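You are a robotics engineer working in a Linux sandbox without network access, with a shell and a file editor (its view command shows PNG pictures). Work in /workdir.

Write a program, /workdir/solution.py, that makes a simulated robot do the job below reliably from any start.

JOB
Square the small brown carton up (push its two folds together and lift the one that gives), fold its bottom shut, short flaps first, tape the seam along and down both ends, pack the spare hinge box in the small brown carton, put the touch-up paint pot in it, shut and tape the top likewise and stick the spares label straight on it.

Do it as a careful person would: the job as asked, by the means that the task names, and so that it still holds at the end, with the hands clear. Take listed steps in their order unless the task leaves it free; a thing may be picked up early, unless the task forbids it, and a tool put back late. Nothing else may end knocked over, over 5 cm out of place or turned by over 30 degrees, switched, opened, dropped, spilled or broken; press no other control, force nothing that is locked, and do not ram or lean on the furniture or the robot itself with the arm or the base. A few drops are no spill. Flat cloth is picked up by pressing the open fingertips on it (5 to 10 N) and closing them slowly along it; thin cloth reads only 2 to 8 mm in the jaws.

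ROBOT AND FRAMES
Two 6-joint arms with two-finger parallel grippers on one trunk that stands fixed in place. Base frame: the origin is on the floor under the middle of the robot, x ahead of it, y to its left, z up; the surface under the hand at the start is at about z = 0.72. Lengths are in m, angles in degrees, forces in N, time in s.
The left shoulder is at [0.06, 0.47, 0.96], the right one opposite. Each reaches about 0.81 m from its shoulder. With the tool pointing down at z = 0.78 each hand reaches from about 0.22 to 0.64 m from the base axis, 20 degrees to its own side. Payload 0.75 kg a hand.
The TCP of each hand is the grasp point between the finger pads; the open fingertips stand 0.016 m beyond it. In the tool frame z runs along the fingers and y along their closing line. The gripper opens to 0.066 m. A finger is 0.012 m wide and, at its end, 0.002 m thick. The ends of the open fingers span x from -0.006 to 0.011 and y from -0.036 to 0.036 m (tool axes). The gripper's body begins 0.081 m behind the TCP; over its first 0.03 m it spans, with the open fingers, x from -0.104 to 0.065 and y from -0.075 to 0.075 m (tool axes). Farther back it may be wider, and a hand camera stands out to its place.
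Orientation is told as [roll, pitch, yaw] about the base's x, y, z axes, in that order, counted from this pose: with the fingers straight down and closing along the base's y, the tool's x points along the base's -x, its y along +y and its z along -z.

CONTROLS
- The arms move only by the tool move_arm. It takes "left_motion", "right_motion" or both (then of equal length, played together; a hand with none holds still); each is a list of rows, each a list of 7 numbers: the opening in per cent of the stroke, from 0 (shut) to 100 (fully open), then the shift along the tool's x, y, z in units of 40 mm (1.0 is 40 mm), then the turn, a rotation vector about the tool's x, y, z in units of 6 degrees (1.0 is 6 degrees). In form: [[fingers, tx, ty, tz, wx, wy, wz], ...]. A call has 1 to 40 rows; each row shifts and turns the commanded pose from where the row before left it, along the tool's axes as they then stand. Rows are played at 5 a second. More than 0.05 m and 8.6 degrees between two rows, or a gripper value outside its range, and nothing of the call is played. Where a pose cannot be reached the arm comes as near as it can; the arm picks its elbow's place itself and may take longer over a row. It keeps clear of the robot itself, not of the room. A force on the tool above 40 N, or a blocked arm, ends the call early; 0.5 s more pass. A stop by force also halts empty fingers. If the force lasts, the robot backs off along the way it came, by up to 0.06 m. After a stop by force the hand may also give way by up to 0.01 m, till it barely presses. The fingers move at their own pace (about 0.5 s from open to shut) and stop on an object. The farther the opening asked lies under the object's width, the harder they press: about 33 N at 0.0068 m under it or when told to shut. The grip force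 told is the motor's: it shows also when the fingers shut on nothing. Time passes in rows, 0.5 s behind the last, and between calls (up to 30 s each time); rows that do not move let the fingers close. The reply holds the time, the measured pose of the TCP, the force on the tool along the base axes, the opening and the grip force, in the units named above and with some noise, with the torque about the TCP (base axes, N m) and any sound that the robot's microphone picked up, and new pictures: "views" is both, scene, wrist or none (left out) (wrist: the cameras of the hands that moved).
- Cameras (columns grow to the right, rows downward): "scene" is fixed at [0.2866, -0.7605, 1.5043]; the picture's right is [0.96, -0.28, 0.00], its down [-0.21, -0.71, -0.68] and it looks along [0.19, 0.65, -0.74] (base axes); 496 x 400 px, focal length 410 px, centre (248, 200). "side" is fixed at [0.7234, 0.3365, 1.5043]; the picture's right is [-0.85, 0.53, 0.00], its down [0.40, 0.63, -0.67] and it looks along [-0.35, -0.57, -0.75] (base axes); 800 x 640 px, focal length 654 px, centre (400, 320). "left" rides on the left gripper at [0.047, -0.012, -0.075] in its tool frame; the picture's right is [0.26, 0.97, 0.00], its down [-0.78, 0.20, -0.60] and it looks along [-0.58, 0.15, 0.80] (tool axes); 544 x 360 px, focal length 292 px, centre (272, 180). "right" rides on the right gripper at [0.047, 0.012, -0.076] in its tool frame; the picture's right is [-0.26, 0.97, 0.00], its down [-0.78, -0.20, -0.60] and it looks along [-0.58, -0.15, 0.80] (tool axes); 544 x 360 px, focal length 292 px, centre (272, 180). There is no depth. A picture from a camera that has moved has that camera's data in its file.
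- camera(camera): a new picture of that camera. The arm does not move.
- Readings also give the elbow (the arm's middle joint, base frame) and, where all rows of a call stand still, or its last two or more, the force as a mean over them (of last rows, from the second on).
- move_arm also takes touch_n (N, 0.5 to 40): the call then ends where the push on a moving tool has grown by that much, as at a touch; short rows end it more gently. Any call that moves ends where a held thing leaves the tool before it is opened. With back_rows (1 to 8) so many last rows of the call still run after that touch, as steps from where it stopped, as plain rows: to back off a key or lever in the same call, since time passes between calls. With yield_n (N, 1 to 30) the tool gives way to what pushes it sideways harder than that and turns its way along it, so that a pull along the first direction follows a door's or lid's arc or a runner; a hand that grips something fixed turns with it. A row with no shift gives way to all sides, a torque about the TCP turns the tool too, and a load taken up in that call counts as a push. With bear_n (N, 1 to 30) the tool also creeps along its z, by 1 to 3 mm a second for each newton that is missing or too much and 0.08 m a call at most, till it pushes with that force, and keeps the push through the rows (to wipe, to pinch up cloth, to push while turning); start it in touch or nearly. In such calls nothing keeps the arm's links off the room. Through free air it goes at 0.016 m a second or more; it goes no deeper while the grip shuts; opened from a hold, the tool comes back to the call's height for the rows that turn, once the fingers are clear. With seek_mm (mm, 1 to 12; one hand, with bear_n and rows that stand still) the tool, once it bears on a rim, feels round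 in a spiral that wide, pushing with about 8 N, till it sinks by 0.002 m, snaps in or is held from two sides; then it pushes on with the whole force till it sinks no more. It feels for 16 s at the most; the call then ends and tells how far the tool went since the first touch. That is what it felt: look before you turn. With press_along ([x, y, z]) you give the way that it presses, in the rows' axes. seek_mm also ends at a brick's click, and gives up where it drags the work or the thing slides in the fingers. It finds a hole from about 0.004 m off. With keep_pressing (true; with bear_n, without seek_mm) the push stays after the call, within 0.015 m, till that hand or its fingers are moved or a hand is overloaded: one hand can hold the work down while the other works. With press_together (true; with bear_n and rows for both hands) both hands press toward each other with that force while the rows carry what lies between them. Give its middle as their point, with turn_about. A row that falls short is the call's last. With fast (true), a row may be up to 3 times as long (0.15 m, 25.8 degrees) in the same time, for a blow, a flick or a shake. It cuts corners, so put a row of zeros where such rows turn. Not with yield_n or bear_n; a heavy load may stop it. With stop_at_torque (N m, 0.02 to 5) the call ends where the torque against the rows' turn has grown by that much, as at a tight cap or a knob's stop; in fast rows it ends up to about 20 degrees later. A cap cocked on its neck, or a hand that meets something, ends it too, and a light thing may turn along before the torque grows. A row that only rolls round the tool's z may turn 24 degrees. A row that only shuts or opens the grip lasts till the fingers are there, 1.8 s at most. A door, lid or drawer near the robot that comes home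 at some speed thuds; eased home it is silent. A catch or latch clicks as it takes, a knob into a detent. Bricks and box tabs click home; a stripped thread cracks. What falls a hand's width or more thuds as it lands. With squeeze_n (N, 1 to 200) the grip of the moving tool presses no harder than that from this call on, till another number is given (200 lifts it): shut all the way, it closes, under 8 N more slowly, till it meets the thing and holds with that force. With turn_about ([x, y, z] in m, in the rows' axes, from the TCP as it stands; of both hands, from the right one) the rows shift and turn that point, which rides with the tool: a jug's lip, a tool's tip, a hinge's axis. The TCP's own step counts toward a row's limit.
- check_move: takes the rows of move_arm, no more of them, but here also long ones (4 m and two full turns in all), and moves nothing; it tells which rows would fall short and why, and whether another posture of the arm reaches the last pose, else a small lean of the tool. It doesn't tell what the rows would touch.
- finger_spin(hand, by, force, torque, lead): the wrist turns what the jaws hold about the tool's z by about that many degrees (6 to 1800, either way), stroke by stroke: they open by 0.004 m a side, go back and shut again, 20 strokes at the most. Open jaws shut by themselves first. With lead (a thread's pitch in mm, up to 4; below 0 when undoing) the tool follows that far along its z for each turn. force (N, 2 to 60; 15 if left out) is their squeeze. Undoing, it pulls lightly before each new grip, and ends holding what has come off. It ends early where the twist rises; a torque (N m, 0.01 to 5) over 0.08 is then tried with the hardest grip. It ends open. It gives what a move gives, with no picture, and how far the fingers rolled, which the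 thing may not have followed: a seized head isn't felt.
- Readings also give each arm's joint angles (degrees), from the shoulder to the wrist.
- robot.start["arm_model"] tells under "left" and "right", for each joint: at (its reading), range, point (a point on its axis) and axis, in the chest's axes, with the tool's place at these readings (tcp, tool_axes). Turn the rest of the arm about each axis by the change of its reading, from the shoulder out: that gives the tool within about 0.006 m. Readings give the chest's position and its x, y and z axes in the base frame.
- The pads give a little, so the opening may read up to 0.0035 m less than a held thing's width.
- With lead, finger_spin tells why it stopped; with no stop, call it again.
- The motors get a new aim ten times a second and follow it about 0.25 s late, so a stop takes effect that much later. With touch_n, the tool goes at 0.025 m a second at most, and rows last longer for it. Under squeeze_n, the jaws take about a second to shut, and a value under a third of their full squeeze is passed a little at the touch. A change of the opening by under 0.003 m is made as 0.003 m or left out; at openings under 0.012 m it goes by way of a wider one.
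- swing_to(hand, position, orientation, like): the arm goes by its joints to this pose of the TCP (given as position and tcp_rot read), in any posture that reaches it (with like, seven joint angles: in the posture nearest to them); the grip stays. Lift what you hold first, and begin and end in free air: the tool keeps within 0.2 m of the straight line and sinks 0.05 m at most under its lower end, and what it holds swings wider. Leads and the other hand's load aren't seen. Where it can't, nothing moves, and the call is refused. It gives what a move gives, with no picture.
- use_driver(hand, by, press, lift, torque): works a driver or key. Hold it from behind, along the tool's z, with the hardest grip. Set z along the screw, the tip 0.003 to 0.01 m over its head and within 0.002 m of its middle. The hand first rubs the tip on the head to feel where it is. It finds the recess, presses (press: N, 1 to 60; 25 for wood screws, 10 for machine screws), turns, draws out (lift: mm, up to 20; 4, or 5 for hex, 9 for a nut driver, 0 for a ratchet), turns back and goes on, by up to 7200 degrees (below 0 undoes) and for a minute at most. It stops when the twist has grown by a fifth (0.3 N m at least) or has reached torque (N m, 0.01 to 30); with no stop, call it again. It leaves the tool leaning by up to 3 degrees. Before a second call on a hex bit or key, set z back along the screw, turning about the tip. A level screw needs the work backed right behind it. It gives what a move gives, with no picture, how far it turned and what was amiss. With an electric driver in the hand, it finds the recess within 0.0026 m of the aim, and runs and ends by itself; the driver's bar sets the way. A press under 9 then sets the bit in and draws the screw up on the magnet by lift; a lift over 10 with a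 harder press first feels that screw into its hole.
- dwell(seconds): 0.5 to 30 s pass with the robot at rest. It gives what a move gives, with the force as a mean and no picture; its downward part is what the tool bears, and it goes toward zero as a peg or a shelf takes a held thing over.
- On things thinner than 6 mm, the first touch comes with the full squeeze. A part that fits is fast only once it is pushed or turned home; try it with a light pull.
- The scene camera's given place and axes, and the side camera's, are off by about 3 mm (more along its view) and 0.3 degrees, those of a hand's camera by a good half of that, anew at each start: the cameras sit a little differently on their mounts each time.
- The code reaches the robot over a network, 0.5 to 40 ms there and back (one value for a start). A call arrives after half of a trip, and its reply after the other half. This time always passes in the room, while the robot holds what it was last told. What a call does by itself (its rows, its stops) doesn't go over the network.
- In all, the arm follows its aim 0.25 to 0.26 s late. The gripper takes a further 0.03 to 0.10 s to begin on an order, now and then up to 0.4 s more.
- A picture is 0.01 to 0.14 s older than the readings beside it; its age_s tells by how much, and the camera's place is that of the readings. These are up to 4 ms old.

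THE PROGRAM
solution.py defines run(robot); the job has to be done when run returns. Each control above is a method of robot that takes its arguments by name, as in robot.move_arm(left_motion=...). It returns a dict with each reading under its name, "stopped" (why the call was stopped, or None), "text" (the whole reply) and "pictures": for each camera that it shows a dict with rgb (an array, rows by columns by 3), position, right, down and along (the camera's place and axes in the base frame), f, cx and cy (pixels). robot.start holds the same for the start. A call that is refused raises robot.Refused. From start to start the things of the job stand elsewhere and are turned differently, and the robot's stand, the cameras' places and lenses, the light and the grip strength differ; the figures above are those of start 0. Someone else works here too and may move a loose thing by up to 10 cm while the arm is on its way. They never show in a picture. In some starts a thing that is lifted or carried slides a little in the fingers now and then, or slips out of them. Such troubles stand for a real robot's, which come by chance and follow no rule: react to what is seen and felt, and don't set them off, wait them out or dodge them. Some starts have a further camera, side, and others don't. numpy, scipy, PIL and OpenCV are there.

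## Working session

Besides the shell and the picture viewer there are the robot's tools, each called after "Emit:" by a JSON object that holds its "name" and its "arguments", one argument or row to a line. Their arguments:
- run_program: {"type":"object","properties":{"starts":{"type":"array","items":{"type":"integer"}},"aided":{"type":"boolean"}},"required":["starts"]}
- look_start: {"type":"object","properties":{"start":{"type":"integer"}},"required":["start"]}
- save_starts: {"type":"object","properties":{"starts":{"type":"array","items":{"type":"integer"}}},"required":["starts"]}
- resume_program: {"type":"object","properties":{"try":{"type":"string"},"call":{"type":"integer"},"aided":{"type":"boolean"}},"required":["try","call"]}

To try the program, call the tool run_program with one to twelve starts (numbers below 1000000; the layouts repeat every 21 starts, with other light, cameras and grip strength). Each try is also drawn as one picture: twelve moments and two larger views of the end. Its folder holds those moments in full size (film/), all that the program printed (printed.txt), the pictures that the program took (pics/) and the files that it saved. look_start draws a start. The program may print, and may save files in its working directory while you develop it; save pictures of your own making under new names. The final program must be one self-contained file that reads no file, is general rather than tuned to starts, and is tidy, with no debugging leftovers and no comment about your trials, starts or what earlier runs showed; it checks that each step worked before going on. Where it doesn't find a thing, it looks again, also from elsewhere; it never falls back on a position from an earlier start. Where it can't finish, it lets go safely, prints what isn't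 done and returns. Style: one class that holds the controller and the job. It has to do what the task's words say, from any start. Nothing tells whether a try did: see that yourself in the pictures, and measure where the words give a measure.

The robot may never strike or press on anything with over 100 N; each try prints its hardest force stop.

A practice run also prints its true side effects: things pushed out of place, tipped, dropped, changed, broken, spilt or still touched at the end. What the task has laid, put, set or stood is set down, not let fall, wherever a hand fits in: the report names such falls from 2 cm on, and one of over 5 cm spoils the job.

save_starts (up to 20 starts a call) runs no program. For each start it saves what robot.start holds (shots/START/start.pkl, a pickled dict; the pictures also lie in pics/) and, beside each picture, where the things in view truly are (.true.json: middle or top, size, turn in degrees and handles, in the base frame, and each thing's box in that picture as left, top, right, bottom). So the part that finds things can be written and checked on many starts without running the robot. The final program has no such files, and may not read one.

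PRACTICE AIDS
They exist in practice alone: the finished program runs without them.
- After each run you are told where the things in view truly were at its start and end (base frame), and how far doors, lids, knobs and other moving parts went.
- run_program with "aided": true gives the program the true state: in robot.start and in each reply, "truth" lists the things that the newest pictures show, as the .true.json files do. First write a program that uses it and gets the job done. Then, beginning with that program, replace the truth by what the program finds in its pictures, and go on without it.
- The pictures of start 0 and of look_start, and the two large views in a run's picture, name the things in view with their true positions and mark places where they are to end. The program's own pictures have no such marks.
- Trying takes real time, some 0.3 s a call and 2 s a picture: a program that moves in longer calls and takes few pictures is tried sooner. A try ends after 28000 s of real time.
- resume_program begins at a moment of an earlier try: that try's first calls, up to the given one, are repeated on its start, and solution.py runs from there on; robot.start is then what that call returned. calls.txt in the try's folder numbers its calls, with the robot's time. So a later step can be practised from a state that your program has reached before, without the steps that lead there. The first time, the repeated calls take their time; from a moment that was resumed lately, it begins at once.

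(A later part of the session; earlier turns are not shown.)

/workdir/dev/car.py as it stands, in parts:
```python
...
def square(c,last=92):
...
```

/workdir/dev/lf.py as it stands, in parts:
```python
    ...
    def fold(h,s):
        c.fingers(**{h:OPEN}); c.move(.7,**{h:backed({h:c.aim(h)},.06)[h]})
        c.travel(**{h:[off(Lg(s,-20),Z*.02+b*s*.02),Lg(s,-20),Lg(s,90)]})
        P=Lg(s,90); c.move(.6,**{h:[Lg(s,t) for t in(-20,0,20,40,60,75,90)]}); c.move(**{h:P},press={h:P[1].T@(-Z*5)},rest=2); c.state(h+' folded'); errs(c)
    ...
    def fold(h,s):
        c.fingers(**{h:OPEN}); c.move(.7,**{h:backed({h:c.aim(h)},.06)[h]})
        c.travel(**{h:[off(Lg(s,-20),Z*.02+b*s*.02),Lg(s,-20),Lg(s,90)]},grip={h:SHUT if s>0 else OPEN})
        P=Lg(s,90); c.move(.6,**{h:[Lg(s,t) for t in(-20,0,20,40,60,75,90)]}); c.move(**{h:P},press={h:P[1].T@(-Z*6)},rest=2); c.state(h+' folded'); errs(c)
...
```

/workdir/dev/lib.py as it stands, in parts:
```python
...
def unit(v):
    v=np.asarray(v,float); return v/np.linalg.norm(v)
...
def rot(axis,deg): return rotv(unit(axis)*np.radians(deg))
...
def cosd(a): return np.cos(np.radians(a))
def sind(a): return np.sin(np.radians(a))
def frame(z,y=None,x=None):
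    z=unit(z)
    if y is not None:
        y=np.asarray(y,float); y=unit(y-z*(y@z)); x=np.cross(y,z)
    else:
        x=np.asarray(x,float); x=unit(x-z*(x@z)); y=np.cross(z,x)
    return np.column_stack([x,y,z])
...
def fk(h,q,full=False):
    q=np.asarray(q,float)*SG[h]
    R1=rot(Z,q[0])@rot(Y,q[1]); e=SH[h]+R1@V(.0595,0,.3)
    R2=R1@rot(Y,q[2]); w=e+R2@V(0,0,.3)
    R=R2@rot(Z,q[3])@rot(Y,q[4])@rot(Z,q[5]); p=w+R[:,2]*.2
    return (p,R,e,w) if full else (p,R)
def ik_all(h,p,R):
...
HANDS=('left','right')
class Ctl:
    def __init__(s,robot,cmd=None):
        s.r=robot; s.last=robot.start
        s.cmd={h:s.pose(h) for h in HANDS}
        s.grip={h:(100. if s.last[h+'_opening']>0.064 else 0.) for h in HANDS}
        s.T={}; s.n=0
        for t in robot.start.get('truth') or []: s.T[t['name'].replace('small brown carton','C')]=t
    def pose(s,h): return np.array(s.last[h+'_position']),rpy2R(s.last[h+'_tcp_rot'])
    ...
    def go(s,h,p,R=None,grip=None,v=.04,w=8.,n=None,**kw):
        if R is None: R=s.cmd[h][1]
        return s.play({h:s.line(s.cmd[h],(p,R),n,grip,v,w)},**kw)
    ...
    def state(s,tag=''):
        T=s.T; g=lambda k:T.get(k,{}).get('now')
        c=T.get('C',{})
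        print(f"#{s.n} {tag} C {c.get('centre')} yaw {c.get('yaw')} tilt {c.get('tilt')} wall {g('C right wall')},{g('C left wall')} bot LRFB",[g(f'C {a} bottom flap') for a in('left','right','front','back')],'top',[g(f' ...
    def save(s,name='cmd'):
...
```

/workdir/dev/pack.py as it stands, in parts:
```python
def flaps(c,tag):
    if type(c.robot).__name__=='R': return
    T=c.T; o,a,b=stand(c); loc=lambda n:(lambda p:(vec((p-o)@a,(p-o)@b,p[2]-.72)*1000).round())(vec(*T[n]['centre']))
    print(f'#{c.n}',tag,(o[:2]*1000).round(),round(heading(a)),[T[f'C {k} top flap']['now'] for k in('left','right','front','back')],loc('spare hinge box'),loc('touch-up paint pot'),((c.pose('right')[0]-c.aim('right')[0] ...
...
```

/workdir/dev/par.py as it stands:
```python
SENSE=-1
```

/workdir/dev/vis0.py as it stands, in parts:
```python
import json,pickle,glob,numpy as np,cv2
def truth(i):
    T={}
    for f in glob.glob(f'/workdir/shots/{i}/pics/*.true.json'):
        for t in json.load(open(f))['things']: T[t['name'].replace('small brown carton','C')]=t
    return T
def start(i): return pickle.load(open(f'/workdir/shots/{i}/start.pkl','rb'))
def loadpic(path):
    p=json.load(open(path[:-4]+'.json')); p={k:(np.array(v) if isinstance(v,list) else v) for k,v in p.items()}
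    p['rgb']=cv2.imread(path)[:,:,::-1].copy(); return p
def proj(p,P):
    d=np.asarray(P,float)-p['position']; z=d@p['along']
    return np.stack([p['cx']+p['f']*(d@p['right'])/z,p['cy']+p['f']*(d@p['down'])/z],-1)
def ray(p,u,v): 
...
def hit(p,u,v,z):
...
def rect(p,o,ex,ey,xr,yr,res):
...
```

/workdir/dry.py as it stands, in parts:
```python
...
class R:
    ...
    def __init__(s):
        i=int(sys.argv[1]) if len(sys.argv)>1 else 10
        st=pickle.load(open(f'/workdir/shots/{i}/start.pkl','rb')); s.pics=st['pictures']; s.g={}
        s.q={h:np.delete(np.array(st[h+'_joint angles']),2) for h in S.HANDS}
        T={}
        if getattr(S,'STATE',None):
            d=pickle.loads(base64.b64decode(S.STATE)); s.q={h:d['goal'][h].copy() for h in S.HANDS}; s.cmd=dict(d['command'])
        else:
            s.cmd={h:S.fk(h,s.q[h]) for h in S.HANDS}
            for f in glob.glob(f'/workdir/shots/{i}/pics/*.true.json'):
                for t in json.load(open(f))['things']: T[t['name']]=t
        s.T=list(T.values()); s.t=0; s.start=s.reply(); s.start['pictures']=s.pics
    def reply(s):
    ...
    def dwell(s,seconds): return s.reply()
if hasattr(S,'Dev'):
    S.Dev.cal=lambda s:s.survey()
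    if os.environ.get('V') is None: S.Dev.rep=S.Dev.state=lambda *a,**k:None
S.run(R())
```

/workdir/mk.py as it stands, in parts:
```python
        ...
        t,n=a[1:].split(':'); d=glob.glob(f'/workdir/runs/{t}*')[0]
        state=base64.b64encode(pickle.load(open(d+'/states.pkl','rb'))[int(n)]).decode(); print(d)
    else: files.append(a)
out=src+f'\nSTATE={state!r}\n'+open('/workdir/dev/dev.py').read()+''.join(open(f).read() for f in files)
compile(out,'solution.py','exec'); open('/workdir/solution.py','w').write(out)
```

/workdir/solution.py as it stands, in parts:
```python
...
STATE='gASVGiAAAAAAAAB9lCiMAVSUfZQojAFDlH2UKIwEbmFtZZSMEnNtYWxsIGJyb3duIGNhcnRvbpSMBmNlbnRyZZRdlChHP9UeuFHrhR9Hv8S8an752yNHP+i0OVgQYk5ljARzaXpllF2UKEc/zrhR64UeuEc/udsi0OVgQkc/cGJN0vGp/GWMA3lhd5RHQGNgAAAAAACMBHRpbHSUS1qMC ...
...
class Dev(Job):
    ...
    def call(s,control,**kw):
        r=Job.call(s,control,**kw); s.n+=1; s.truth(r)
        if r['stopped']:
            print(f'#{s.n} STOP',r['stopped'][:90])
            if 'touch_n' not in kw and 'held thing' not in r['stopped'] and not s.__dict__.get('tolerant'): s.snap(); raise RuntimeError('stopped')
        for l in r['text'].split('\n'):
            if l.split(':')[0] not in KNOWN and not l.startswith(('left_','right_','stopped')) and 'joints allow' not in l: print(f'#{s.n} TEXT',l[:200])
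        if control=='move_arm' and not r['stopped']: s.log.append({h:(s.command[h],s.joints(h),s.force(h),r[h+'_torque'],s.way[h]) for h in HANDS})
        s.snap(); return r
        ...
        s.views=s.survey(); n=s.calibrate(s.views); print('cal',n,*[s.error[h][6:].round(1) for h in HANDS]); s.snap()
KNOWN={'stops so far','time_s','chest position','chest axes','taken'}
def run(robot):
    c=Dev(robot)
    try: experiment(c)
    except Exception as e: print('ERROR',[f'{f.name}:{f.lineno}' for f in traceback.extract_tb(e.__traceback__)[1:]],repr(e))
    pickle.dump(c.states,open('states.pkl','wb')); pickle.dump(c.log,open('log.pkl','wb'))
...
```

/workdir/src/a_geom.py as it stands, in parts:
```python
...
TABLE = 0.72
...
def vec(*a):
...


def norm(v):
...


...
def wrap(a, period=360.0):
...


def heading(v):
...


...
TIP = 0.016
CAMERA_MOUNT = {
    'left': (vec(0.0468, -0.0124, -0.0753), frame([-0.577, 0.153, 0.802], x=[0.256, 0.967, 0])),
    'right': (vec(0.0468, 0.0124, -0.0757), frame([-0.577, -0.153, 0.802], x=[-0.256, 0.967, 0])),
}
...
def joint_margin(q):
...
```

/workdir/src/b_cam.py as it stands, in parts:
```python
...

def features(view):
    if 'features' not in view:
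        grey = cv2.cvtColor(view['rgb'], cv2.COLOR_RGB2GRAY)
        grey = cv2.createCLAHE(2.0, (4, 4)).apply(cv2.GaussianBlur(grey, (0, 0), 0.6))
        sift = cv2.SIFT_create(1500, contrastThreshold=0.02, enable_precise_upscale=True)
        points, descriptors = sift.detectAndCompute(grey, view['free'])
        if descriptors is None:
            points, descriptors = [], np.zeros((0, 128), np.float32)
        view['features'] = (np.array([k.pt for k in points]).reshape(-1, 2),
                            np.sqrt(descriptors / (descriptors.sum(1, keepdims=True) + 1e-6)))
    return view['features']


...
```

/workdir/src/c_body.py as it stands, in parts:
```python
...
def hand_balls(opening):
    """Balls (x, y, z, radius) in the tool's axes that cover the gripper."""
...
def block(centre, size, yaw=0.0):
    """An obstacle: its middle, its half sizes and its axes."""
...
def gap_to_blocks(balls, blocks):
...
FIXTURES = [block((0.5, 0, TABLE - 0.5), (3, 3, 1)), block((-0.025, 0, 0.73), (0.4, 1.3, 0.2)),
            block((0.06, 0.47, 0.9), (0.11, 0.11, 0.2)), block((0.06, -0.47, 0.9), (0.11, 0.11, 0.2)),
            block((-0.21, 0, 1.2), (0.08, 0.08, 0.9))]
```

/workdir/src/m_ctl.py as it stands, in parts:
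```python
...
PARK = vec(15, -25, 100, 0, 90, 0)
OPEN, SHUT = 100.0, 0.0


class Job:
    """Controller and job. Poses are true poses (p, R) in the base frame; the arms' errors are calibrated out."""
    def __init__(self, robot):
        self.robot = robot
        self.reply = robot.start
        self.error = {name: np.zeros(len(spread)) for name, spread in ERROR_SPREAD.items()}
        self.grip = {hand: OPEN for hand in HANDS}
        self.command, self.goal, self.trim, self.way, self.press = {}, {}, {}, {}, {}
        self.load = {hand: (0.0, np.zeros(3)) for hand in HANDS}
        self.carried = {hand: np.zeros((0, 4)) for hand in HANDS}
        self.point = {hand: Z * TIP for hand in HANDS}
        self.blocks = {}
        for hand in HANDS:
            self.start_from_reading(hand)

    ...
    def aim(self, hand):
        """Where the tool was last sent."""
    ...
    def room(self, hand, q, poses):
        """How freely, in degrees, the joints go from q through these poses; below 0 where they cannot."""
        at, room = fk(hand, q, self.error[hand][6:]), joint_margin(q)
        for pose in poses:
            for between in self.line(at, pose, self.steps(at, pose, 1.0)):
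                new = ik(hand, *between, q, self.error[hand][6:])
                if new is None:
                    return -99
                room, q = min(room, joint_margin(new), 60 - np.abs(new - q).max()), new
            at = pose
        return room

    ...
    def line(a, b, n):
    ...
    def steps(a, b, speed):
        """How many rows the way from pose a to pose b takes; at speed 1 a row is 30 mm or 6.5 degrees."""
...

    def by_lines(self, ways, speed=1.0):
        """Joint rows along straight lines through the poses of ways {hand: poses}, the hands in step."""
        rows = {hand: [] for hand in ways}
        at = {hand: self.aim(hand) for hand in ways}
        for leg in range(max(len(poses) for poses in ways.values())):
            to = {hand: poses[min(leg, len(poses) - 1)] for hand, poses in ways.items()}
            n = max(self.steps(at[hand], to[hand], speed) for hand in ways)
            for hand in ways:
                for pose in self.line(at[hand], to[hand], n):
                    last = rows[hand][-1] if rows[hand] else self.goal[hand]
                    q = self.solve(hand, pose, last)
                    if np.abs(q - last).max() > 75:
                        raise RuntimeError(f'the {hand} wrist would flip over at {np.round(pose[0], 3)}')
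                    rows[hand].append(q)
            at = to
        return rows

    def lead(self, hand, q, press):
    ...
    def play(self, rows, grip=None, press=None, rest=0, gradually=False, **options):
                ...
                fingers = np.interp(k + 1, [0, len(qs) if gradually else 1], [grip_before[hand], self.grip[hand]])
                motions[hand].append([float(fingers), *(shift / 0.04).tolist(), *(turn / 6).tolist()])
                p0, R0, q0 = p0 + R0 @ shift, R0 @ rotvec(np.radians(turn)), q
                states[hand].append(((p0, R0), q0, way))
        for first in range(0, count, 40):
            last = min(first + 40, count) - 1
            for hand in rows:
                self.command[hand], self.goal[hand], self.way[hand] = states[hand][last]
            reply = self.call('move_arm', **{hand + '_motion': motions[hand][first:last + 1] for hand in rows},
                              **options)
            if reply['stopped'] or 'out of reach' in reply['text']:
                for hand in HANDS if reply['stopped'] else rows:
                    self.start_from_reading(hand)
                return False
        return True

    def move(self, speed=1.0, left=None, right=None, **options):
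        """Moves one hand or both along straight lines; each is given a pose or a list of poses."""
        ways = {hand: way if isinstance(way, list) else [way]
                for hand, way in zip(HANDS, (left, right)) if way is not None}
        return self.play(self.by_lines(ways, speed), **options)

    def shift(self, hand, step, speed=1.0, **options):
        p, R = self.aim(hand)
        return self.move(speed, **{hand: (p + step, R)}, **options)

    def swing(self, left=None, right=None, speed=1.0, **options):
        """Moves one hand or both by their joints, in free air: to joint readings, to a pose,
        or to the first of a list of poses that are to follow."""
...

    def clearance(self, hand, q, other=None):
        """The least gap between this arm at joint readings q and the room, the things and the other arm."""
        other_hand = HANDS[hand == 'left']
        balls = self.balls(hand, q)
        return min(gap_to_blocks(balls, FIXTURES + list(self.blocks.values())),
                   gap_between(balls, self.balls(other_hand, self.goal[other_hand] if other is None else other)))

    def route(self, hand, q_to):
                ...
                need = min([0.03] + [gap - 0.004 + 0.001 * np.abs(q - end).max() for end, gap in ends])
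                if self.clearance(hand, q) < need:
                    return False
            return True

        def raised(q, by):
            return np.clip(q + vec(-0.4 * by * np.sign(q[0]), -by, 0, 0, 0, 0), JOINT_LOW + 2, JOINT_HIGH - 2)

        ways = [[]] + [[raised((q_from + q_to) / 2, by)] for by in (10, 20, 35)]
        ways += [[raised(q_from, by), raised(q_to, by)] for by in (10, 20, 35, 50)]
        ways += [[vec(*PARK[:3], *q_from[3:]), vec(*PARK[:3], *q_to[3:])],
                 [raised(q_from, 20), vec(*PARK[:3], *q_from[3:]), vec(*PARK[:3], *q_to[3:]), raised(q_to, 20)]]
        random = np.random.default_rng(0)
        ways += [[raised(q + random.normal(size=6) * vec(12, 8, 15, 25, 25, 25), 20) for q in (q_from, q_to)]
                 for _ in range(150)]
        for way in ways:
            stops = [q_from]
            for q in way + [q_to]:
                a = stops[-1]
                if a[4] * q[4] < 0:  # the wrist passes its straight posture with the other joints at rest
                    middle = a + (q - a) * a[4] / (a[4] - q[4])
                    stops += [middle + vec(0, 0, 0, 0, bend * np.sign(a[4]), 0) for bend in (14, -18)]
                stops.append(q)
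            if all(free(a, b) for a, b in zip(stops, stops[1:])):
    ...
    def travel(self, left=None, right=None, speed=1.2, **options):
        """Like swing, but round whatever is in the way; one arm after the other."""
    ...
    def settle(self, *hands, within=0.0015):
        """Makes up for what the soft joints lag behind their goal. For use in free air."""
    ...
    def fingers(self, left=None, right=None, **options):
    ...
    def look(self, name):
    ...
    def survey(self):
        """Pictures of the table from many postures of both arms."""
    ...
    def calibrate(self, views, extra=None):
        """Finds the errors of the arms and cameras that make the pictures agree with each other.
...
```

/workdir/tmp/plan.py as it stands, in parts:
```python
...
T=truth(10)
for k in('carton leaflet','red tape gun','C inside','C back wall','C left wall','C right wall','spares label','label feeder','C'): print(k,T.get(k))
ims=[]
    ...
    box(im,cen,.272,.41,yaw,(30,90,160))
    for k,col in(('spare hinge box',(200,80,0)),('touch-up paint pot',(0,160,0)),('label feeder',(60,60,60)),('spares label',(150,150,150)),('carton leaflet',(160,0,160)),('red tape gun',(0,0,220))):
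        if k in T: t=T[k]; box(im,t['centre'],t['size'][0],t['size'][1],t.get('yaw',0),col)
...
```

```bash
cd /workdir && mkdir -p old && mv dev/e[0-9]*.py dev/lib.py dev/lib0.py dev/par.py old/ && cp src/m_ctl.py old/m_ctl0.py && cp dev/dev.py old/dev0.py
cat > src/d_shapes.py <<'E'


# ------------------------------------------------------------------ the carton

# A place on the table is (x, y, heading). The lying carton's is the middle of the wall that it lies on,
# heading from its bottom to its top; the standing carton's is its middle, heading along its seam.
LONG, SHORT, WALL, CARD, FLAP = 0.24, 0.17, 0.101, 0.0035, 0.085


def axes(place):
    a = vec(cosd(place[2]), sind(place[2]), 0)
    return a, np.cross(Z, a)


def at(place, along=0.0, across=0.0, height=0.0):
    a, b = axes(place)
    return vec(place[0], place[1], TABLE + height) + a * along + b * across


def moved(place, along=0.0, across=0.0):
    return vec(*at(place, along, across)[:2], place[2])


def tube_panels(middle, R, shear, flaps):
    """The carton's walls and flaps as (corner, side, side), in the middle of the card's thickness.

    R's x runs along the tube, its y along the first long wall, its z from that wall's middle into the tube.
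    flaps: for both ends, how far each wall's flap is folded in.
    """
    slant = vec(0, -cosd(shear), sind(shear)) * SHORT
    corners = [Y * LONG / 2, -Y * LONG / 2, -Y * LONG / 2 + slant, Y * LONG / 2 + slant]
    panels = []
    for k in range(4):
        start, side = corners[k], corners[(k + 1) % 4] - corners[k]
        run = unit(side)
        out = np.cross(X, run)
        start = start + out * CARD / 2
        panels.append((start - X * WALL / 2, side, X * WALL))
        for end, folds in zip((-1, 1), flaps):
            hinge = start + run * 0.001 + X * end * (WALL / 2 - CARD * (k % 2))
            panels.append((hinge, side - run * 0.002, (X * end * cosd(folds[k]) - out * sind(folds[k])) * FLAP))
    panels = np.array(panels) @ R.T
    panels[:, 0] += middle
    return panels


def lying_panels(place, shear):
    return tube_panels(at(place, height=CARD), rot(Z, place[2]), shear, np.zeros((2, 4)))


def balls_on(panels, radius=0.002):
    """Small balls all over some panels."""
    grid = np.array([(1, u, v) for u in np.linspace(0, 1, 6) for v in (0, 0.5, 1)])
    points = (grid @ panels).reshape(-1, 3)
    return np.column_stack([points, np.full(len(points), radius)])


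# ------------------------------------------------------------------ hand poses

def fingertip(point, R, x=0.0, y=0.0):
    """The pose that puts the fingers' end, at (x, y) in the tool's axes, on a point."""
    return point - R @ vec(x, y, TIP), R


def leaning(toward, tilt):
    """Tool axes for a hand that points down and leans toward a side, its camera on that side."""
    return frame(-Z * cosd(tilt) - unit(toward) * sind(tilt), x=toward)


def shifted(pose, step):
    return pose[0] + step, pose[1]


def backed(pose, by):
    return shifted(pose, -pose[1][:, 2] * by)


def both(poses, change, *arguments):
    return {hand: change(pose, *arguments) for hand, pose in poses.items()}


def ways(*stops):
    """Each hand's list of poses, from a list of {hand: pose}."""
    return {hand: [stop[hand] for stop in stops] for hand in stops[0]}


def places_between(start, end, n):
    return [start + (end - start) * k / n for k in range(n + 1)]


def balls_at(pose, opening=0.066):
    balls = hand_balls(opening)
    return np.column_stack([pose[0] + balls[:, :3] @ pose[1].T, balls[:, 3]])
E
python3 - <<'E'
import re
s=open('/workdir/src/m_ctl.py').read()
s=s.replace('''        """Moves one hand or both along straight lines; each is given a pose or a list of poses."""
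        ways = {hand: way if isinstance(way, list) else [way]
                for hand, way in zip(HANDS, (left, right)) if way is not None}
        return self.play(self.by_lines(ways, speed), **options)
''','''        """Moves one hand or both along straight lines; each is given a pose or a list of poses.

        push {hand: force in the base's axes} is what the hands press with from now on.
        """
        stops = {hand: way if isinstance(way, list) else [way]
                 for hand, way in zip(HANDS, (left, right)) if way is not None}
        for hand in push or {}:
            stops.setdefault(hand, [self.aim(hand)])
        press = {hand: stops[hand][-1][1].T @ force for hand, force in (push or {}).items()}
        return self.play(self.by_lines(stops, speed), press=press, **options)
''').replace("def move(self, speed=1.0, left=None, right=None, **options)","def move(self, speed=1.0, left=None, right=None, push=None, **options)")
s=s.replace("def by_lines(self, ways, speed=1.0):","def by_lines(self, stops, speed=1.0):").replace('''poses of ways {hand: poses}, the hands in step."""
        rows = {hand: [] for hand in ways}
        at = {hand: self.aim(hand) for hand in ways}
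        for leg in range(max(len(poses) for poses in ways.values())):
            to = {hand: poses[min(leg, len(poses) - 1)] for hand, poses in ways.items()}
            n = max(self.steps(at[hand], to[hand], speed) for hand in ways)
            for hand in ways:
                for pose in self.line(at[hand], to[hand], n):''','''poses of stops {hand: poses}, the hands in step."""
        rows = {hand: [] for hand in stops}
        now = {hand: self.aim(hand) for hand in stops}
        for leg in range(max(len(poses) for poses in stops.values())):
            to = {hand: poses[min(leg, len(poses) - 1)] for hand, poses in stops.items()}
            n = max(self.steps(now[hand], to[hand], speed) for hand in stops)
            for hand in stops:
                for pose in self.line(now[hand], to[hand], n):''').replace("            at = to\n        return rows","            now = to\n        return rows")
s=s.replace("at, room = fk(hand, q, self.error[hand][6:]), joint_margin(q)","now, room = fk(hand, q, self.error[hand][6:]), joint_margin(q)").replace("self.line(at, pose, self.steps(at, pose, 1.0))","self.line(now, pose, self.steps(now, pose, 1.0))").replace("            at = pose\n","            now = pose\n")
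s=s.replace("        ways = [[]] +","        detours = [[]] +").replace("        ways += ","        detours += ").replace("for way in ways:","for way in detours:")
s=s.replace("""                 [raised(q_from, 20), vec(*PARK""","""                    [raised(q_from, 20), vec(*PARK""").replace("""                 for _ in range(150)]""","""                    for _ in range(150)]""")
s=s.replace("OPEN, SHUT = 100.0, 0.0","OPEN, SHUT = 100.0, 0.0\nSLACK = {hand: np.zeros(3) for hand in HANDS}")
s=s.replace("        self.blocks = {}\n","        self.blocks, self.things = {}, {}\n")
s=s.replace("FIXTURES + list(self.blocks.values())","FIXTURES + self.obstacles()")
s=s.replace('''    def clearance(self, hand''','''    def obstacles(self, *but):
        return [one for name, blocks in self.blocks.items() if name not in but for one in blocks]

    def clearance(self, hand''')
open('/workdir/src/m_ctl.py','w').write(s.rstrip()+'\n')
E
cat > src/n_find.py <<'E'

    # ----- finding things

    def vantage(self, hand, eye, target):
        """Joint readings that put the hand's camera at eye, looking at target; or None."""
        mount, turn = CAMERA_MOUNT[hand]
        choices = []
        for roll in range(0, 360, 15):
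            R = frame(target - eye, x=rot(Z, roll) @ X) @ turn.T
            choices += [q for q in ik_all(hand, eye - R @ mount, R)
                        if joint_margin(q) > 6 and q[2] > 55 and abs(q[4]) > 15]
        choices.sort(key=lambda q: abs(q[3]) + abs(q[5]) / 2 + 60 * (q[4] < 0))
        return next((q for q in choices if self.clearance(hand, q) > 0.04), None)

    def look_at(self, target, eyes):
        """Pictures of a point: eyes {hand: [where its camera goes, from the point]}, and the scene camera's."""
        views = []
        for k in range(max(len(offsets) for offsets in eyes.values())):
            hands = []
            for hand, offsets in eyes.items():
                q = self.vantage(hand, target + offsets[k], target) if k < len(offsets) else None
                if q is not None:
                    self.travel(**{hand: q}, grip={hand: OPEN}, rest=2)
                    hands.append(hand)
            views += [self.look(name) for name in hands + ['scene'] * (k == 0)]
        return views

    def carton_views(self, hands):
        """Pictures of the carton from two places with one free hand, or from one place with each of two."""
        target = at(self.place, 0, -0.06 * cosd(self.shear) if self.lying else 0, self.height() * 0.6)
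        eyes = {'left': [vec(-0.1, 0.26, 0.34), vec(0.13, 0.3, 0.27)],
                'right': [vec(-0.1, -0.26, 0.34), vec(0.13, -0.24, 0.3)]}
        return self.look_at(target, {hand: eyes[hand][:3 - len(hands)] for hand in hands})

    def height(self):
        """The height of the carton's highest edge above the table."""
        if self.lying:
            return SHORT * sind(self.shear) + 2 * CARD
        return self.rim + CARD + FLAP * max(0.0, cosd(self.flaps).max())

    def note_carton(self):
        """Enters the carton among the obstacles."""
        height = self.height()
        if self.lying:
            skew = SHORT * cosd(self.shear)
            middle, size = at(self.place, 0, -skew / 2, height / 2), (WALL + 2 * FLAP, LONG + abs(skew), height)
        else:
            middle, size = at(self.place, 0, 0, height / 2), (LONG + 2 * CARD, SHORT + 2 * CARD, height)
        self.blocks['carton'] = [block(middle, size, self.place[2])]

    def note(self, name, place):
        """Enters a thing's place, and the thing among the obstacles."""
        self.things[name] = place
        self.blocks[name] = [block(at(place, *middle), size, place[2]) for middle, size in BULK[name]]

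    def gap(self, balls, *but):
        """The least gap between some balls and the robot's stand or the things, the carton aside."""
        return gap_to_blocks(np.vstack(balls), FIXTURES[1:] + self.obstacles('carton', *but))
E
cat >> src/d_shapes.py <<'E'


# The other things as blocks (middle, size) in the axes of their places.
BULK = {
    'box': [((0, 0, 0.021), (0.085, 0.052, 0.042))],
    'pot': [((0, 0, 0.028), (0.05, 0.05, 0.056))],
    'gun': [((0.036, 0.009, 0.029), (0.1, 0.108, 0.058)), ((0.115, -0.035, 0.029), (0.08, 0.055, 0.058)),
            ((-0.085, -0.018, 0.025), (0.137, 0.022, 0.05))],
    'feeder': [((0, 0.0264, 0.0375), (0.12, 0.118, 0.075)), ((0, -0.045, 0.075), (0.076, 0.026, 0.004))],
    'leaflet': [((0, 0.0125 * k, 0.033 + 0.066 * k), (0.42, 0.193 - 0.025 * k, 0.066)) for k in range(4)],
}
E
cat > src/p_square.py <<'E'

    # ----- squaring up

    @staticmethod
    def backstop(place, off=0.0, height=0.0):
        """The shut left fingers at the lying carton's left fold."""
        a, b = axes(place)
        return fingertip(at(place, -0.01, LONG / 2 + off, height), frame(-Z * cosd(40) - b * sind(40), x=-a), y=0.002)

    @staticmethod
    def lifter(place, radius, rise, tilt):
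        """The open right fingers, side by side, under the right fold, as it swings about the nearest one."""
        point = at(place, -0.01, -LONG / 2 - radius * cosd(rise), radius * sind(rise))
        return fingertip(point, leaning(-axes(place)[1], tilt), x=-0.005)

    @staticmethod
    def straddle(place, across, height, tilt, finger):
        """The open right fingers astride the right fold; finger is -1 for the outer one and 1 for the inner."""
        a, b = axes(place)
        return fingertip(at(place, -0.01, across, height), frame(b * sind(tilt) - Z * cosd(tilt), x=-a), y=0.034 * finger)

    def squaring_place(self):
        """Where the flat carton and the hands at its folds have the most room."""
        def merit(place):
            balls = [balls_on(lying_panels(place, shear)) for shear in (2, 50, 90)]
            balls += [balls_at(self.backstop(place, 0.012), 0), balls_at(self.lifter(place, SHORT + 0.015, 2, 8)),
                      balls_at(self.straddle(place, -LONG / 2 - SHORT - 0.02, 0.03, 30, -1))]
            return min(self.gap(balls), 0.022) - 0.03 * abs(place[1] + 0.06) - 0.0005 * abs(place[2])
        return max((vec(x, y, psi) for x in (0.335, 0.35) for y in np.arange(-0.14, -0.01, 0.01) for psi in (0, -4, 4)),
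                   key=merit)

    def drag_flat(self, to):
        """Slides the flat carton to a place under the fingertips of both hands."""
        def hands(place, up=0.0):
            turn = rot(Z, place[2])
            return {'left': fingertip(at(place, -0.02, 0.085, 0.008 + up), leaning(turn @ vec(-0.6, 1, 0), 38), x=0.005),
                    'right': fingertip(at(place, -0.02, -0.2, 0.011 + up), leaning(turn @ vec(-1, -0.6, 0), 20), x=0.005)}

        def path(via):
            return places_between(self.place, via, 2)[1:] + places_between(via, to, 3)[1:]

        vias = [(self.place + to) / 2] + [moved(self.place, -0.02, side) for side in (0.015, -0.015)]
        via = max(vias, key=lambda via: sum(min(self.gap([balls_on(lying_panels(p, 2))]), 0.01) for p in path(via)))
        stops = [hands(place) for place in path(via)]
        self.travel(**ways(hands(self.place, 0.06), hands(self.place), *stops), grip=dict(left=OPEN, right=OPEN))
        self.move(0.6, **hands(self.place, 0.008))
        self.move(0.3, **hands(self.place), push=dict(left=-Z * 4, right=-Z * 4), rest=3)
        pull = unit(at(to) - at(self.place) + X * 1e-6) * 2 - Z * 4
        self.move(0.5, **ways(*stops), push=dict(left=pull, right=pull), rest=1)
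        self.move(0.5, **ways(hands(to, 0.005), hands(to, 0.06)), push=SLACK)
        self.place = to

    def plant(self, right):
        """Sets the left fingers on the table just off the left fold, and takes the right hand to the first
        of the poses that are to follow. Returns the carton's place once it is pushed against the fingers."""
        off = 0.012
        self.travel(left=[self.backstop(self.place, off + 0.02, 0.08), self.backstop(self.place, off)],
                    right=[shifted(right[0], Z * 0.09)] + right, grip=dict(left=SHUT, right=OPEN))
        self.move(0.6, left=self.backstop(self.place, off, 0.012), right=shifted(right[0], Z * 0.008))
        self.settle(*HANDS)
        self.move(0.2, left=self.backstop(self.place, off), right=right[0], push=dict(left=-Z * 4), rest=2)
        return moved(self.place, 0, off - CARD)

    def span(self):
        """The distance between the fingertips of the two hands."""
        left, right = (p + R[:, 2] * TIP for p, R in map(self.pose, HANDS))
        return norm(left - right)

    def crack(self):
        """Pushes the flat carton's folds together and lifts the right one, until the tube opens."""
        b, reach = axes(self.place)[1], SHORT + 0.002
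        place = self.plant([self.lifter(self.place, reach + 0.012, 2, 8), self.lifter(self.place, 0.158, 85, 8)])
        self.move(0.2, right=self.lifter(place, reach, 2, 8), push=dict(right=b * 5), rest=3)
        lifted = self.lifter(place, 0.179, 21, 0)
        self.move(0.2, right=lifted, push=dict(left=-Z * 4 - b * 3, right=b * 8), rest=1)
        flat = self.span()
        for force in (12, 15, 18, 21):
            self.move(push=dict(left=-Z * 4 - b * force / 2, right=b * force), rest=3)
            if self.span() < flat - 0.004:
                break
        arc = [self.lifter(place, 0.16, rise, 8) for rise in (25, 35, 50, 65, 85)]
        self.move(0.4, right=arc[:2], push=dict(left=-Z * 4, right=b * 4))
        if self.span() < flat - 0.01:
            self.move(0.5, right=arc[2:], push=dict(right=b * 2))
            self.move(0.6, right=arc[-2::-1], push=dict(right=b * 0))
        self.move(0.4, right=[self.lifter(place, 0.165, 12, 8), self.lifter(place, 0.19, 10, 8)], push=dict(right=b * 0))
        self.shift('right', Z * 0.08 - b * 0.01)
        self.move(0.6, left=self.backstop(place, 0.04, 0.08), push=dict(left=b * 0))
        self.place, self.shear = place, 18

    def bend_square(self):
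        """Pushes the opened tube square and on as far as its creases go, after which it stays square."""
        def pushing(place, rise):
            radius, tilt = np.interp(rise, [15, 60, 90], [0.158, 0.14, 0.125]), np.interp(rise, [60, 80], [30, 45])
            return self.straddle(place, -LONG / 2 - radius * cosd(rise) - 0.002 * sind(rise), radius * sind(rise), tilt, -1)

        def bending(place, shear):
            across = -LONG / 2 - SHORT * cosd(shear) + 0.033 / sind(shear / 2) - 0.002
            return self.straddle(place, across, SHORT * sind(shear) + 0.005, 45 - 0.62 * (shear - 90), 1)

        b, first = axes(self.place)[1], max(self.shear - 4, 9)
        rises = np.linspace(first, 90, 7)
        start = shifted(pushing(self.place, first), -b * 0.03)
        place = self.plant([start] + [pushing(self.place, rise) for rise in rises] + [bending(self.place, 135)])
        self.move(0.4, right=[pushing(place, rise) for rise in rises], push=dict(right=b * 2))
        self.move(0.2, left=self.backstop(place, 0.002, 0.012), push=dict(left=-b * 2))
        # The tube is about to lean far to the left: it goes to the right until it has room for that.
        room = [moved(place, 0, -k / 100) for k in range(14)]
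        to = max(room, key=lambda p: min(self.gap([balls_on(lying_panels(p, shear)) for shear in (115, 135)]), 0.02)
                 + 0.01 * p[1])
        self.move(0.4, left=self.backstop(to, 0.002, 0.012), right=pushing(to, 90))
        self.move(0.3, right=bending(to, 90), push=dict(right=-Z * 7 + b), rest=2)
        self.move(0.7, left=[self.backstop(to, 0.03, 0.06), self.backstop(to, 0.1, 0.28)], push=dict(left=b * 0))
        self.move(0.4, right=[bending(to, shear) for shear in (100, 110, 120, 128, 135)], push=dict(right=-Z * 7 + b * 2),
                  rest=2)
        self.move(0.4, right=[bending(to, shear) for shear in (125, 115, 105, 95, 90)], push=dict(right=-Z * 3))
        self.move(0.3, right=backed(bending(to, 90), 0.03), push=dict(right=b * 0))
        self.shift('right', Z * 0.05 - b * 0.03)
        self.place, self.shear = to, 88

    def square_up(self):
        for _ in range(8):
            if self.shear > 78:
                return
            to = self.squaring_place()
            if self.shear > 8:
                self.bend_square()
            elif norm(at(to) - at(self.place)) > 0.012 or abs(to[2] - self.place[2]) > 3:
                self.drag_flat(to)
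            else:
                self.crack()
            self.see_carton(*HANDS)
        raise RuntimeError('the carton does not stay square')

    # ----- moving the carton between the hands

    def slide(self, to, side, half, height):
        """Slides the carton to a place between the fingertips of both hands, on its walls that lie half away
        from its middle; side is the heading of the left one, from the carton's."""
        def hands(place, off=0.0):
            out = rot(Z, place[2] + side) @ X
            return {hand: fingertip(at(place, height=height) + out * sign * (half + off), leaning(out * sign, 42), x=-0.005)
                    for hand, sign in zip(HANDS, (1, -1))}

        def pressing(place):
            out = rot(Z, place[2] + side) @ X
            return dict(left=-out * 3, right=out * 3)

        stops = [hands(place) for place in places_between(self.place, to, 4)]
        wide = hands(self.place, 0.02)
        self.travel(**ways(both(wide, backed, 0.08), wide, *stops), grip=dict(left=OPEN, right=OPEN))
        self.move(0.7, **wide)
        self.move(0.3, **stops[0], push=pressing(self.place), rest=2)
        self.move(0.5, **ways(*stops[1:]), push=pressing(to), rest=1)
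        self.move(0.6, **ways(hands(to, 0.02), both(hands(to, 0.02), backed, 0.08)), push=SLACK)
        self.place = to

    @staticmethod
    def pinching(middle, out, half, lean, tilt):
        """Both hands' open fingertips on two opposite walls: the left one's faces out. The fingers point a
        little toward lean, and lie side by side across it."""
        poses = {}
        for hand, sign in zip(HANDS, (1, -1)):
            R, edge = frame(-sign * out * cosd(tilt) + lean * sind(tilt), x=-lean), 0.005 * np.clip(tilt / 5, -1, 1)
            poses[hand] = fingertip(middle + out * sign * half - lean * edge, R, x=edge)
        return poses

    def pinch_and_turn(self, stops, half, force):
        """Takes the carton between both hands through stops (middle, out, lean, tilt) and lets it go."""
        def hands(stop, off=0.0):
            return self.pinching(stop[0], stop[1], half + off, *stop[2:])

        def pressing(stop):
            return dict(left=-stop[1] * force, right=stop[1] * force)

        wide = hands(stops[0], 0.022)
        self.travel(**ways(both(wide, shifted, Z * 0.1), wide, *map(hands, stops)), grip=dict(left=OPEN, right=OPEN))
        self.move(0.7, **wide)
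        self.settle(*HANDS)
        self.move(0.3, **hands(stops[0]))
        self.move(push=pressing(stops[0]), rest=4)
        for stop in stops[1:]:
            self.move(0.5, **hands(stop), push=pressing(stop))
        self.move(push=SLACK, rest=3)
        wide = hands(stops[-1], 0.025)
        self.move(0.4, **wide)
        self.move(**both(wide, shifted, Z * 0.12))

    def stand_up(self):
        """Stands the square tube on its top flaps."""
        def middle(place):
            return at(place, 0, -SHORT / 2 * cosd(self.shear), SHORT / 2 + CARD + 0.008)

        def merit(place):
            hands = self.pinching(middle(place), axes(place)[1], LONG / 2 + 0.025, axes(place)[0], 10)
            return min(self.gap([balls_at(pose) for pose in hands.values()]), 0.02) - 0.03 * abs(place[1] + 0.06)

        to = max((vec(x, y, 0) for x in (0.33, 0.345) for y in np.arange(-0.14, -0.02, 0.01)), key=merit)
        if merit(self.place) < merit(to) - 0.012 or abs(self.place[2]) > 12:
            self.slide(to, 90, LONG / 2 + CARD, 0.035)
            self.see_carton(*HANDS)
        (a, b), start, end = axes(self.place), middle(self.place), vec(0.36, -0.08, TABLE + FLAP + WALL / 2)
        high = vec(0.36, -0.08, 0.92)
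        stops = [(start, b, a, 10), (start + Z * 0.05, b, a, 10), (high, Y, rot(Y, 15) @ X, 10)]
        stops += [(high, Y, rot(Y, roll) @ X, 10) for roll in (50, 90)]
        stops += [(end + Z * 0.02, Y, -Z, 10), (end - Y * 0, Y, -Z, 10)]
        self.pinch_and_turn(stops, LONG / 2 + CARD, 10)
        self.lying, self.place, self.rim, self.flaps = False, vec(*end[:2], -90), FLAP + WALL, np.zeros(4)
E
cat > dev/dev.py <<'E'


import pickle, base64, traceback, copy, time
np.set_printoptions(precision=3,suppress=True,linewidth=200)
NAMES=dict(box='spare hinge box',pot='touch-up paint pot',gun='red tape gun',feeder='spares label',leaflet='carton leaflet')
def I(v,k=1): return '['+' '.join(str(int(round(x*k))) for x in v)+']'
def PL(p): return I((p[0]*1000,p[1]*1000,p[2]))
class Dev(Job):
    def __init__(s,robot):
        s.T={}; s.n=0; s.states={}; s.shots=[]; s.trace=open('trace.txt','w'); s.dry=type(robot).__name__=='R'
        Job.__init__(s,robot)
        if STATE: s.__dict__.update(pickle.loads(base64.b64decode(STATE)))
        s.truth(robot.start)
    def truth(s,r):
        for t in r.get('truth') or []: s.T[t['name'].replace('small brown carton','C')]=t
    def snap(s): s.states[s.n]=pickle.dumps({k:v for k,v in s.__dict__.items() if k not in('robot','reply','states','views','shots','trace','dry')})
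    def where(s):
        f=[f for f in traceback.extract_stack() if f.name not in('call','play','move','shift','travel','swing','settle','fingers','look','where','look_at','carton_views','<listcomp>')]
        return f'{f[-1].name}:{f[-1].lineno}'
    def call(s,control,**kw):
        r=Job.call(s,control,**kw); s.n+=1; s.truth(r)
        if r['stopped']: print(f'#{s.n} STOP',s.where(),r['stopped'][:90])
        for l in r['text'].split('\n'):
            if l.split(':')[0] not in KNOWN and not l.startswith(('left_','right_','stopped')) and 'joints allow' not in l:
                print(f'#{s.n} TEXT',l[:200],file=s.trace)
                if 'rip' not in l and 'snap' not in l: print(f'#{s.n} TEXT',s.where(),l[:120])
        if control=='move_arm' and not s.dry:
            e=lambda h:h[0].upper()+I(s.pose(h)[0]-s.aim(h)[0],1000)+I(s.force(h)) if h+'_motion' in kw else ''
            print(f'#{s.n}',s.where(),s.brief(),*map(e,HANDS),s.extra(),file=s.trace)
        s.snap(); return r
    def extra(s): return ''
    def brief(s):
        T=s.T; C=T.get('C')
        if not C or 'C left wall' not in T: return ''
        return f"C{I(C['centre'],1000)} {C['yaw']:.0f} t{C['tilt']:.0f} w{T['C left wall']['now']:.0f}"
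    def play(s,*a,**k):
        ok=Job.play(s,*a,**k); s.snap()
        if s.dry:
            for h,qs in a[0].items():
                if len(qs) and min(q[2] for q in qs)<66 and 'vantage' not in s.where() and 'survey' not in s.where() and 'see_' not in s.where(): print('WARN q3',h,round(min(q[2] for q in qs)),s.where())
        return ok
    def pic(s,*names):
        for n in names: s.call('camera',camera=n)
    def keep(s,kind,views,**more):
        if s.dry: return
        V=[{k:(cv2.imencode('.png',v[k])[1] if k in('rgb','free') else v[k]) for k in v if k!='features'} for v in views]
        st={k:copy.deepcopy(s.__dict__.get(k)) for k in('place','shear','lying','rim','flaps','things','error')}
        s.shots.append(dict(kind=kind,n=s.n,views=V,T=copy.deepcopy(s.T),state=st,**more))
    def true_thing(s,name):
        t=s.T[NAMES[name]]; return vec(*t['centre'][:2],t['yaw']+(180 if name=='leaflet' and False else 0))
    def true_carton(s):
        T=s.T; C=T['C']; shear=T['C left wall']['now']
        if C['tilt']<30 or C['tilt']>150: return dict(lying=True,place=vec(*C['centre'][:2],wrap(C['yaw']+90)),shear=shear)
        g=lambda k:vec(*T['C '+k]['centre']); l,r=g('left wall'),g('right wall'); m=(l+r)/2
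        a=(r-l)*vec(1,1,0); sign=1 if a[0]-a[1]>0 else -1; a=a*sign
        up='bottom' if g('back bottom flap')[2]>g('back top flap')[2] else 'top'
        side=lambda k:(g('back wall')-m)@np.cross(Z,a)>0
        order=['back' if not side(0) else 'front','right' if sign>0 else 'left','back' if side(0) else 'front','left' if sign>0 else 'right']
        return dict(lying=False,place=vec(*m[:2],heading(a)),shear=shear,rim=m[2]-TABLE+WALL/2,flaps=vec(*[T[f'C {k} {up} flap']['now'] for k in order]))
    def see_all(s):
        views=s.survey()
        if not s.dry: print('cal',s.calibrate(views),*[s.error[h][6:12].round(1) for h in HANDS])
        s.__dict__.update(s.true_carton()); s.note_carton()
        for n in NAMES:
            if NAMES[n] in s.T: s.note(n,s.true_thing(n))
        s.keep('survey',views); s.snap()
    def see_carton(s,*hands):
        s.note_carton(); views=s.carton_views(hands)
        if not s.dry:
            s.keep('carton',views); guess=s.place; t=s.true_carton()
            if t['lying']!=s.lying: raise RuntimeError('fell '+s.brief())
            s.__dict__.update(t); print(f'#{s.n}',s.where(),PL(s.place),'off',PL(s.place-guess),round(s.shear),'' if s.lying else I(s.flaps))
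            for n in list(s.things):
                p=s.true_thing(n)
                if norm((p-s.things[n])[:2])>.004: print('  moved',n,PL(p-s.things[n])); s.note(n,p)
        s.note_carton(); s.snap()
KNOWN={'stops so far','time_s','chest position','chest axes','taken'}
def run(robot):
    c=Dev(robot)
    try: experiment(c)
    except Exception as e: print('ERROR',[f'{f.name}:{f.lineno}' for f in traceback.extract_tb(e.__traceback__)[1:]],repr(e))
    pickle.dump(c.states,open('states.pkl','wb')); pickle.dump(c.shots,open('shots.pkl','wb')); c.trace.close()
E
cat > dev/x.py <<'E'
def experiment(c):
    c.see_all(); c.square_up(); c.stand_up(); c.see_carton(*HANDS)
E
python3 - <<'E'
import sys,json,glob,pickle; sys.path.insert(0,'/workdir/dev')
from vis0 import *
# complete the dry-run truth with the carton body where the start pictures do not list it
s=open('/workdir/dry.py').read()
s=s.replace("        s.T=list(T.values())","""            if 'small brown carton' not in T:
                w=T['small brown carton left wall']; ax=-np.array(w['axis']); p=np.array(w['centre'])-.035*np.cross([0,0,1],ax)
                T['small brown carton']=dict(name='small brown carton',centre=list(p),yaw=S.heading(ax)-90,tilt=0)
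        s.T=list(T.values())""")
s=s[:s.index("if hasattr(S,'Dev')")]+"S.run(R())\n"
open('/workdir/dry.py','w').write(s)
E
./mk.py dev/x.py && for i in 0 2 5 7 10 11; do echo == $i; ./dry.py $i | sort | uniq | cut -c1-220; done
```

```text
== 0
ERROR ['experiment:1093', 'square_up:928', 'drag_flat:844', 'travel:661', 'posture:501'] RuntimeError('the left hand cannot reach [ 0.393 -0.023  0.804] [(-15, array([ 54.,  41.,  88.,  27.,  15., -36.])), (-15, array([ 
== 2
ERROR ['experiment:1093', 'square_up:928', 'drag_flat:844', 'travel:661', 'posture:501'] RuntimeError('the left hand cannot reach [ 0.393 -0.025  0.804] [(-23, array([ 57.,  40.,  88., -10.,  13.,  13.])), (-23, array([ 
== 5
== 7
WARN q3 left 59 slide:950
== 10
ERROR ['experiment:1093', 'square_up:928', 'drag_flat:844', 'travel:661', 'posture:501'] RuntimeError('the left hand cannot reach [0.389 0.073 0.804] [(-116, array([ 49.,  30., 110.,  55.,   4., -59.])), (-11, array([  4
== 11
ERROR ['experiment:1093', 'square_up:928', 'drag_flat:844', 'travel:661', 'posture:501'] RuntimeError('the left hand cannot reach [ 0.414 -0.026  0.804] [(-19, array([55., 43., 84., -7., 15.,  9.])), (-19, array([  55., 
```

```bash
cd /workdir && sed -i 's/leaning(turn @ vec(-0.6, 1, 0), 38)/leaning(turn @ vec(-0.6, 1, 0), 22)/' src/p_square.py && ./mk.py dev/x.py && for i in $(seq 0 19); do echo == $i $(./dry.py $i | sort | uniq | cut -c1-200); done
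```

```text
== 0 ERROR ['experiment:1093', 'square_up:928', 'drag_flat:844', 'travel:661', 'posture:501'] RuntimeError('the right hand cannot reach [ 0.366 -0.312 0.808] [(-9, array([ 28., 10., 137., -4., 14., 7
== 1
== 2 ERROR ['experiment:1093', 'square_up:928', 'drag_flat:844', 'travel:661', 'posture:501'] RuntimeError('the right hand cannot reach [ 0.425 -0.313 0.808] [(-16, array([ 20., 17., 124., 16., 20., -3
== 3
== 4
== 5
== 6
== 7 WARN q3 left 59 slide:950
== 8
== 9
== 10
== 11 ERROR ['experiment:1093', 'square_up:928', 'drag_flat:844', 'travel:661', 'posture:501'] RuntimeError('the right hand cannot reach [ 0.452 -0.314 0.808] [(-21, array([ 19., 20., 119., 17., 23., -3
== 12 ERROR ['experiment:1093', 'square_up:928', 'drag_flat:849', 'move:593', 'by_lines:532'] RuntimeError('the right wrist would flip over at [ 0.328 -0.301 0.766]')
== 13
== 14 ERROR ['experiment:1093', 'square_up:928', 'drag_flat:849', 'move:593', 'by_lines:532'] RuntimeError('the right wrist would flip over at [ 0.314 -0.29 0.766]')
== 15
== 16 ERROR ['experiment:1093', 'square_up:928', 'drag_flat:844', 'travel:661', 'posture:501'] RuntimeError('the right hand cannot reach [ 0.343 -0.316 0.808] [(-23, array([ 30., 7., 141., -12., 12., 1
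== 17
== 18 ERROR ['experiment:1093', 'square_up:928', 'drag_flat:849', 'move:593', 'by_lines:532'] RuntimeError('the right wrist would flip over at [ 0.314 -0.29 0.766]')
== 19 ERROR ['experiment:1093', 'square_up:928', 'drag_flat:849', 'move:593', 'by_lines:532'] RuntimeError('the right wrist would flip over at [ 0.314 -0.29 0.766]')
```

```bash
cd /workdir && sed -i "s/leaning(turn @ vec(-1, -0.6, 0), 20), x=0.005)/turn @ DOWN)/" src/p_square.py && ./mk.py dev/x.py && for i in $(seq 0 19); do echo -n "== $i $(./dry.py $i | sort | uniq | cut -c1-200)"; done
```

```text
== 0 WARN q3 left 62 slide:950== 1 == 2 == 3 == 4 == 5 == 6 == 7 WARN q3 left 59 slide:950== 8 == 9 == 10 == 11 WARN q3 left 64 slide:950
WARN q3 left 65 drag_flat:844
WARN q3 left 65 drag_flat:845
WARN q3 left 65 drag_flat:846== 12 WARN q3 left 62 slide:950== 13 == 14 WARN q3 left 59 slide:950== 15 == 16 WARN q3 left 61 slide:950== 17 == 18 WARN q3 left 59 slide:950== 19 WARN q3 left 59 slide:950
```

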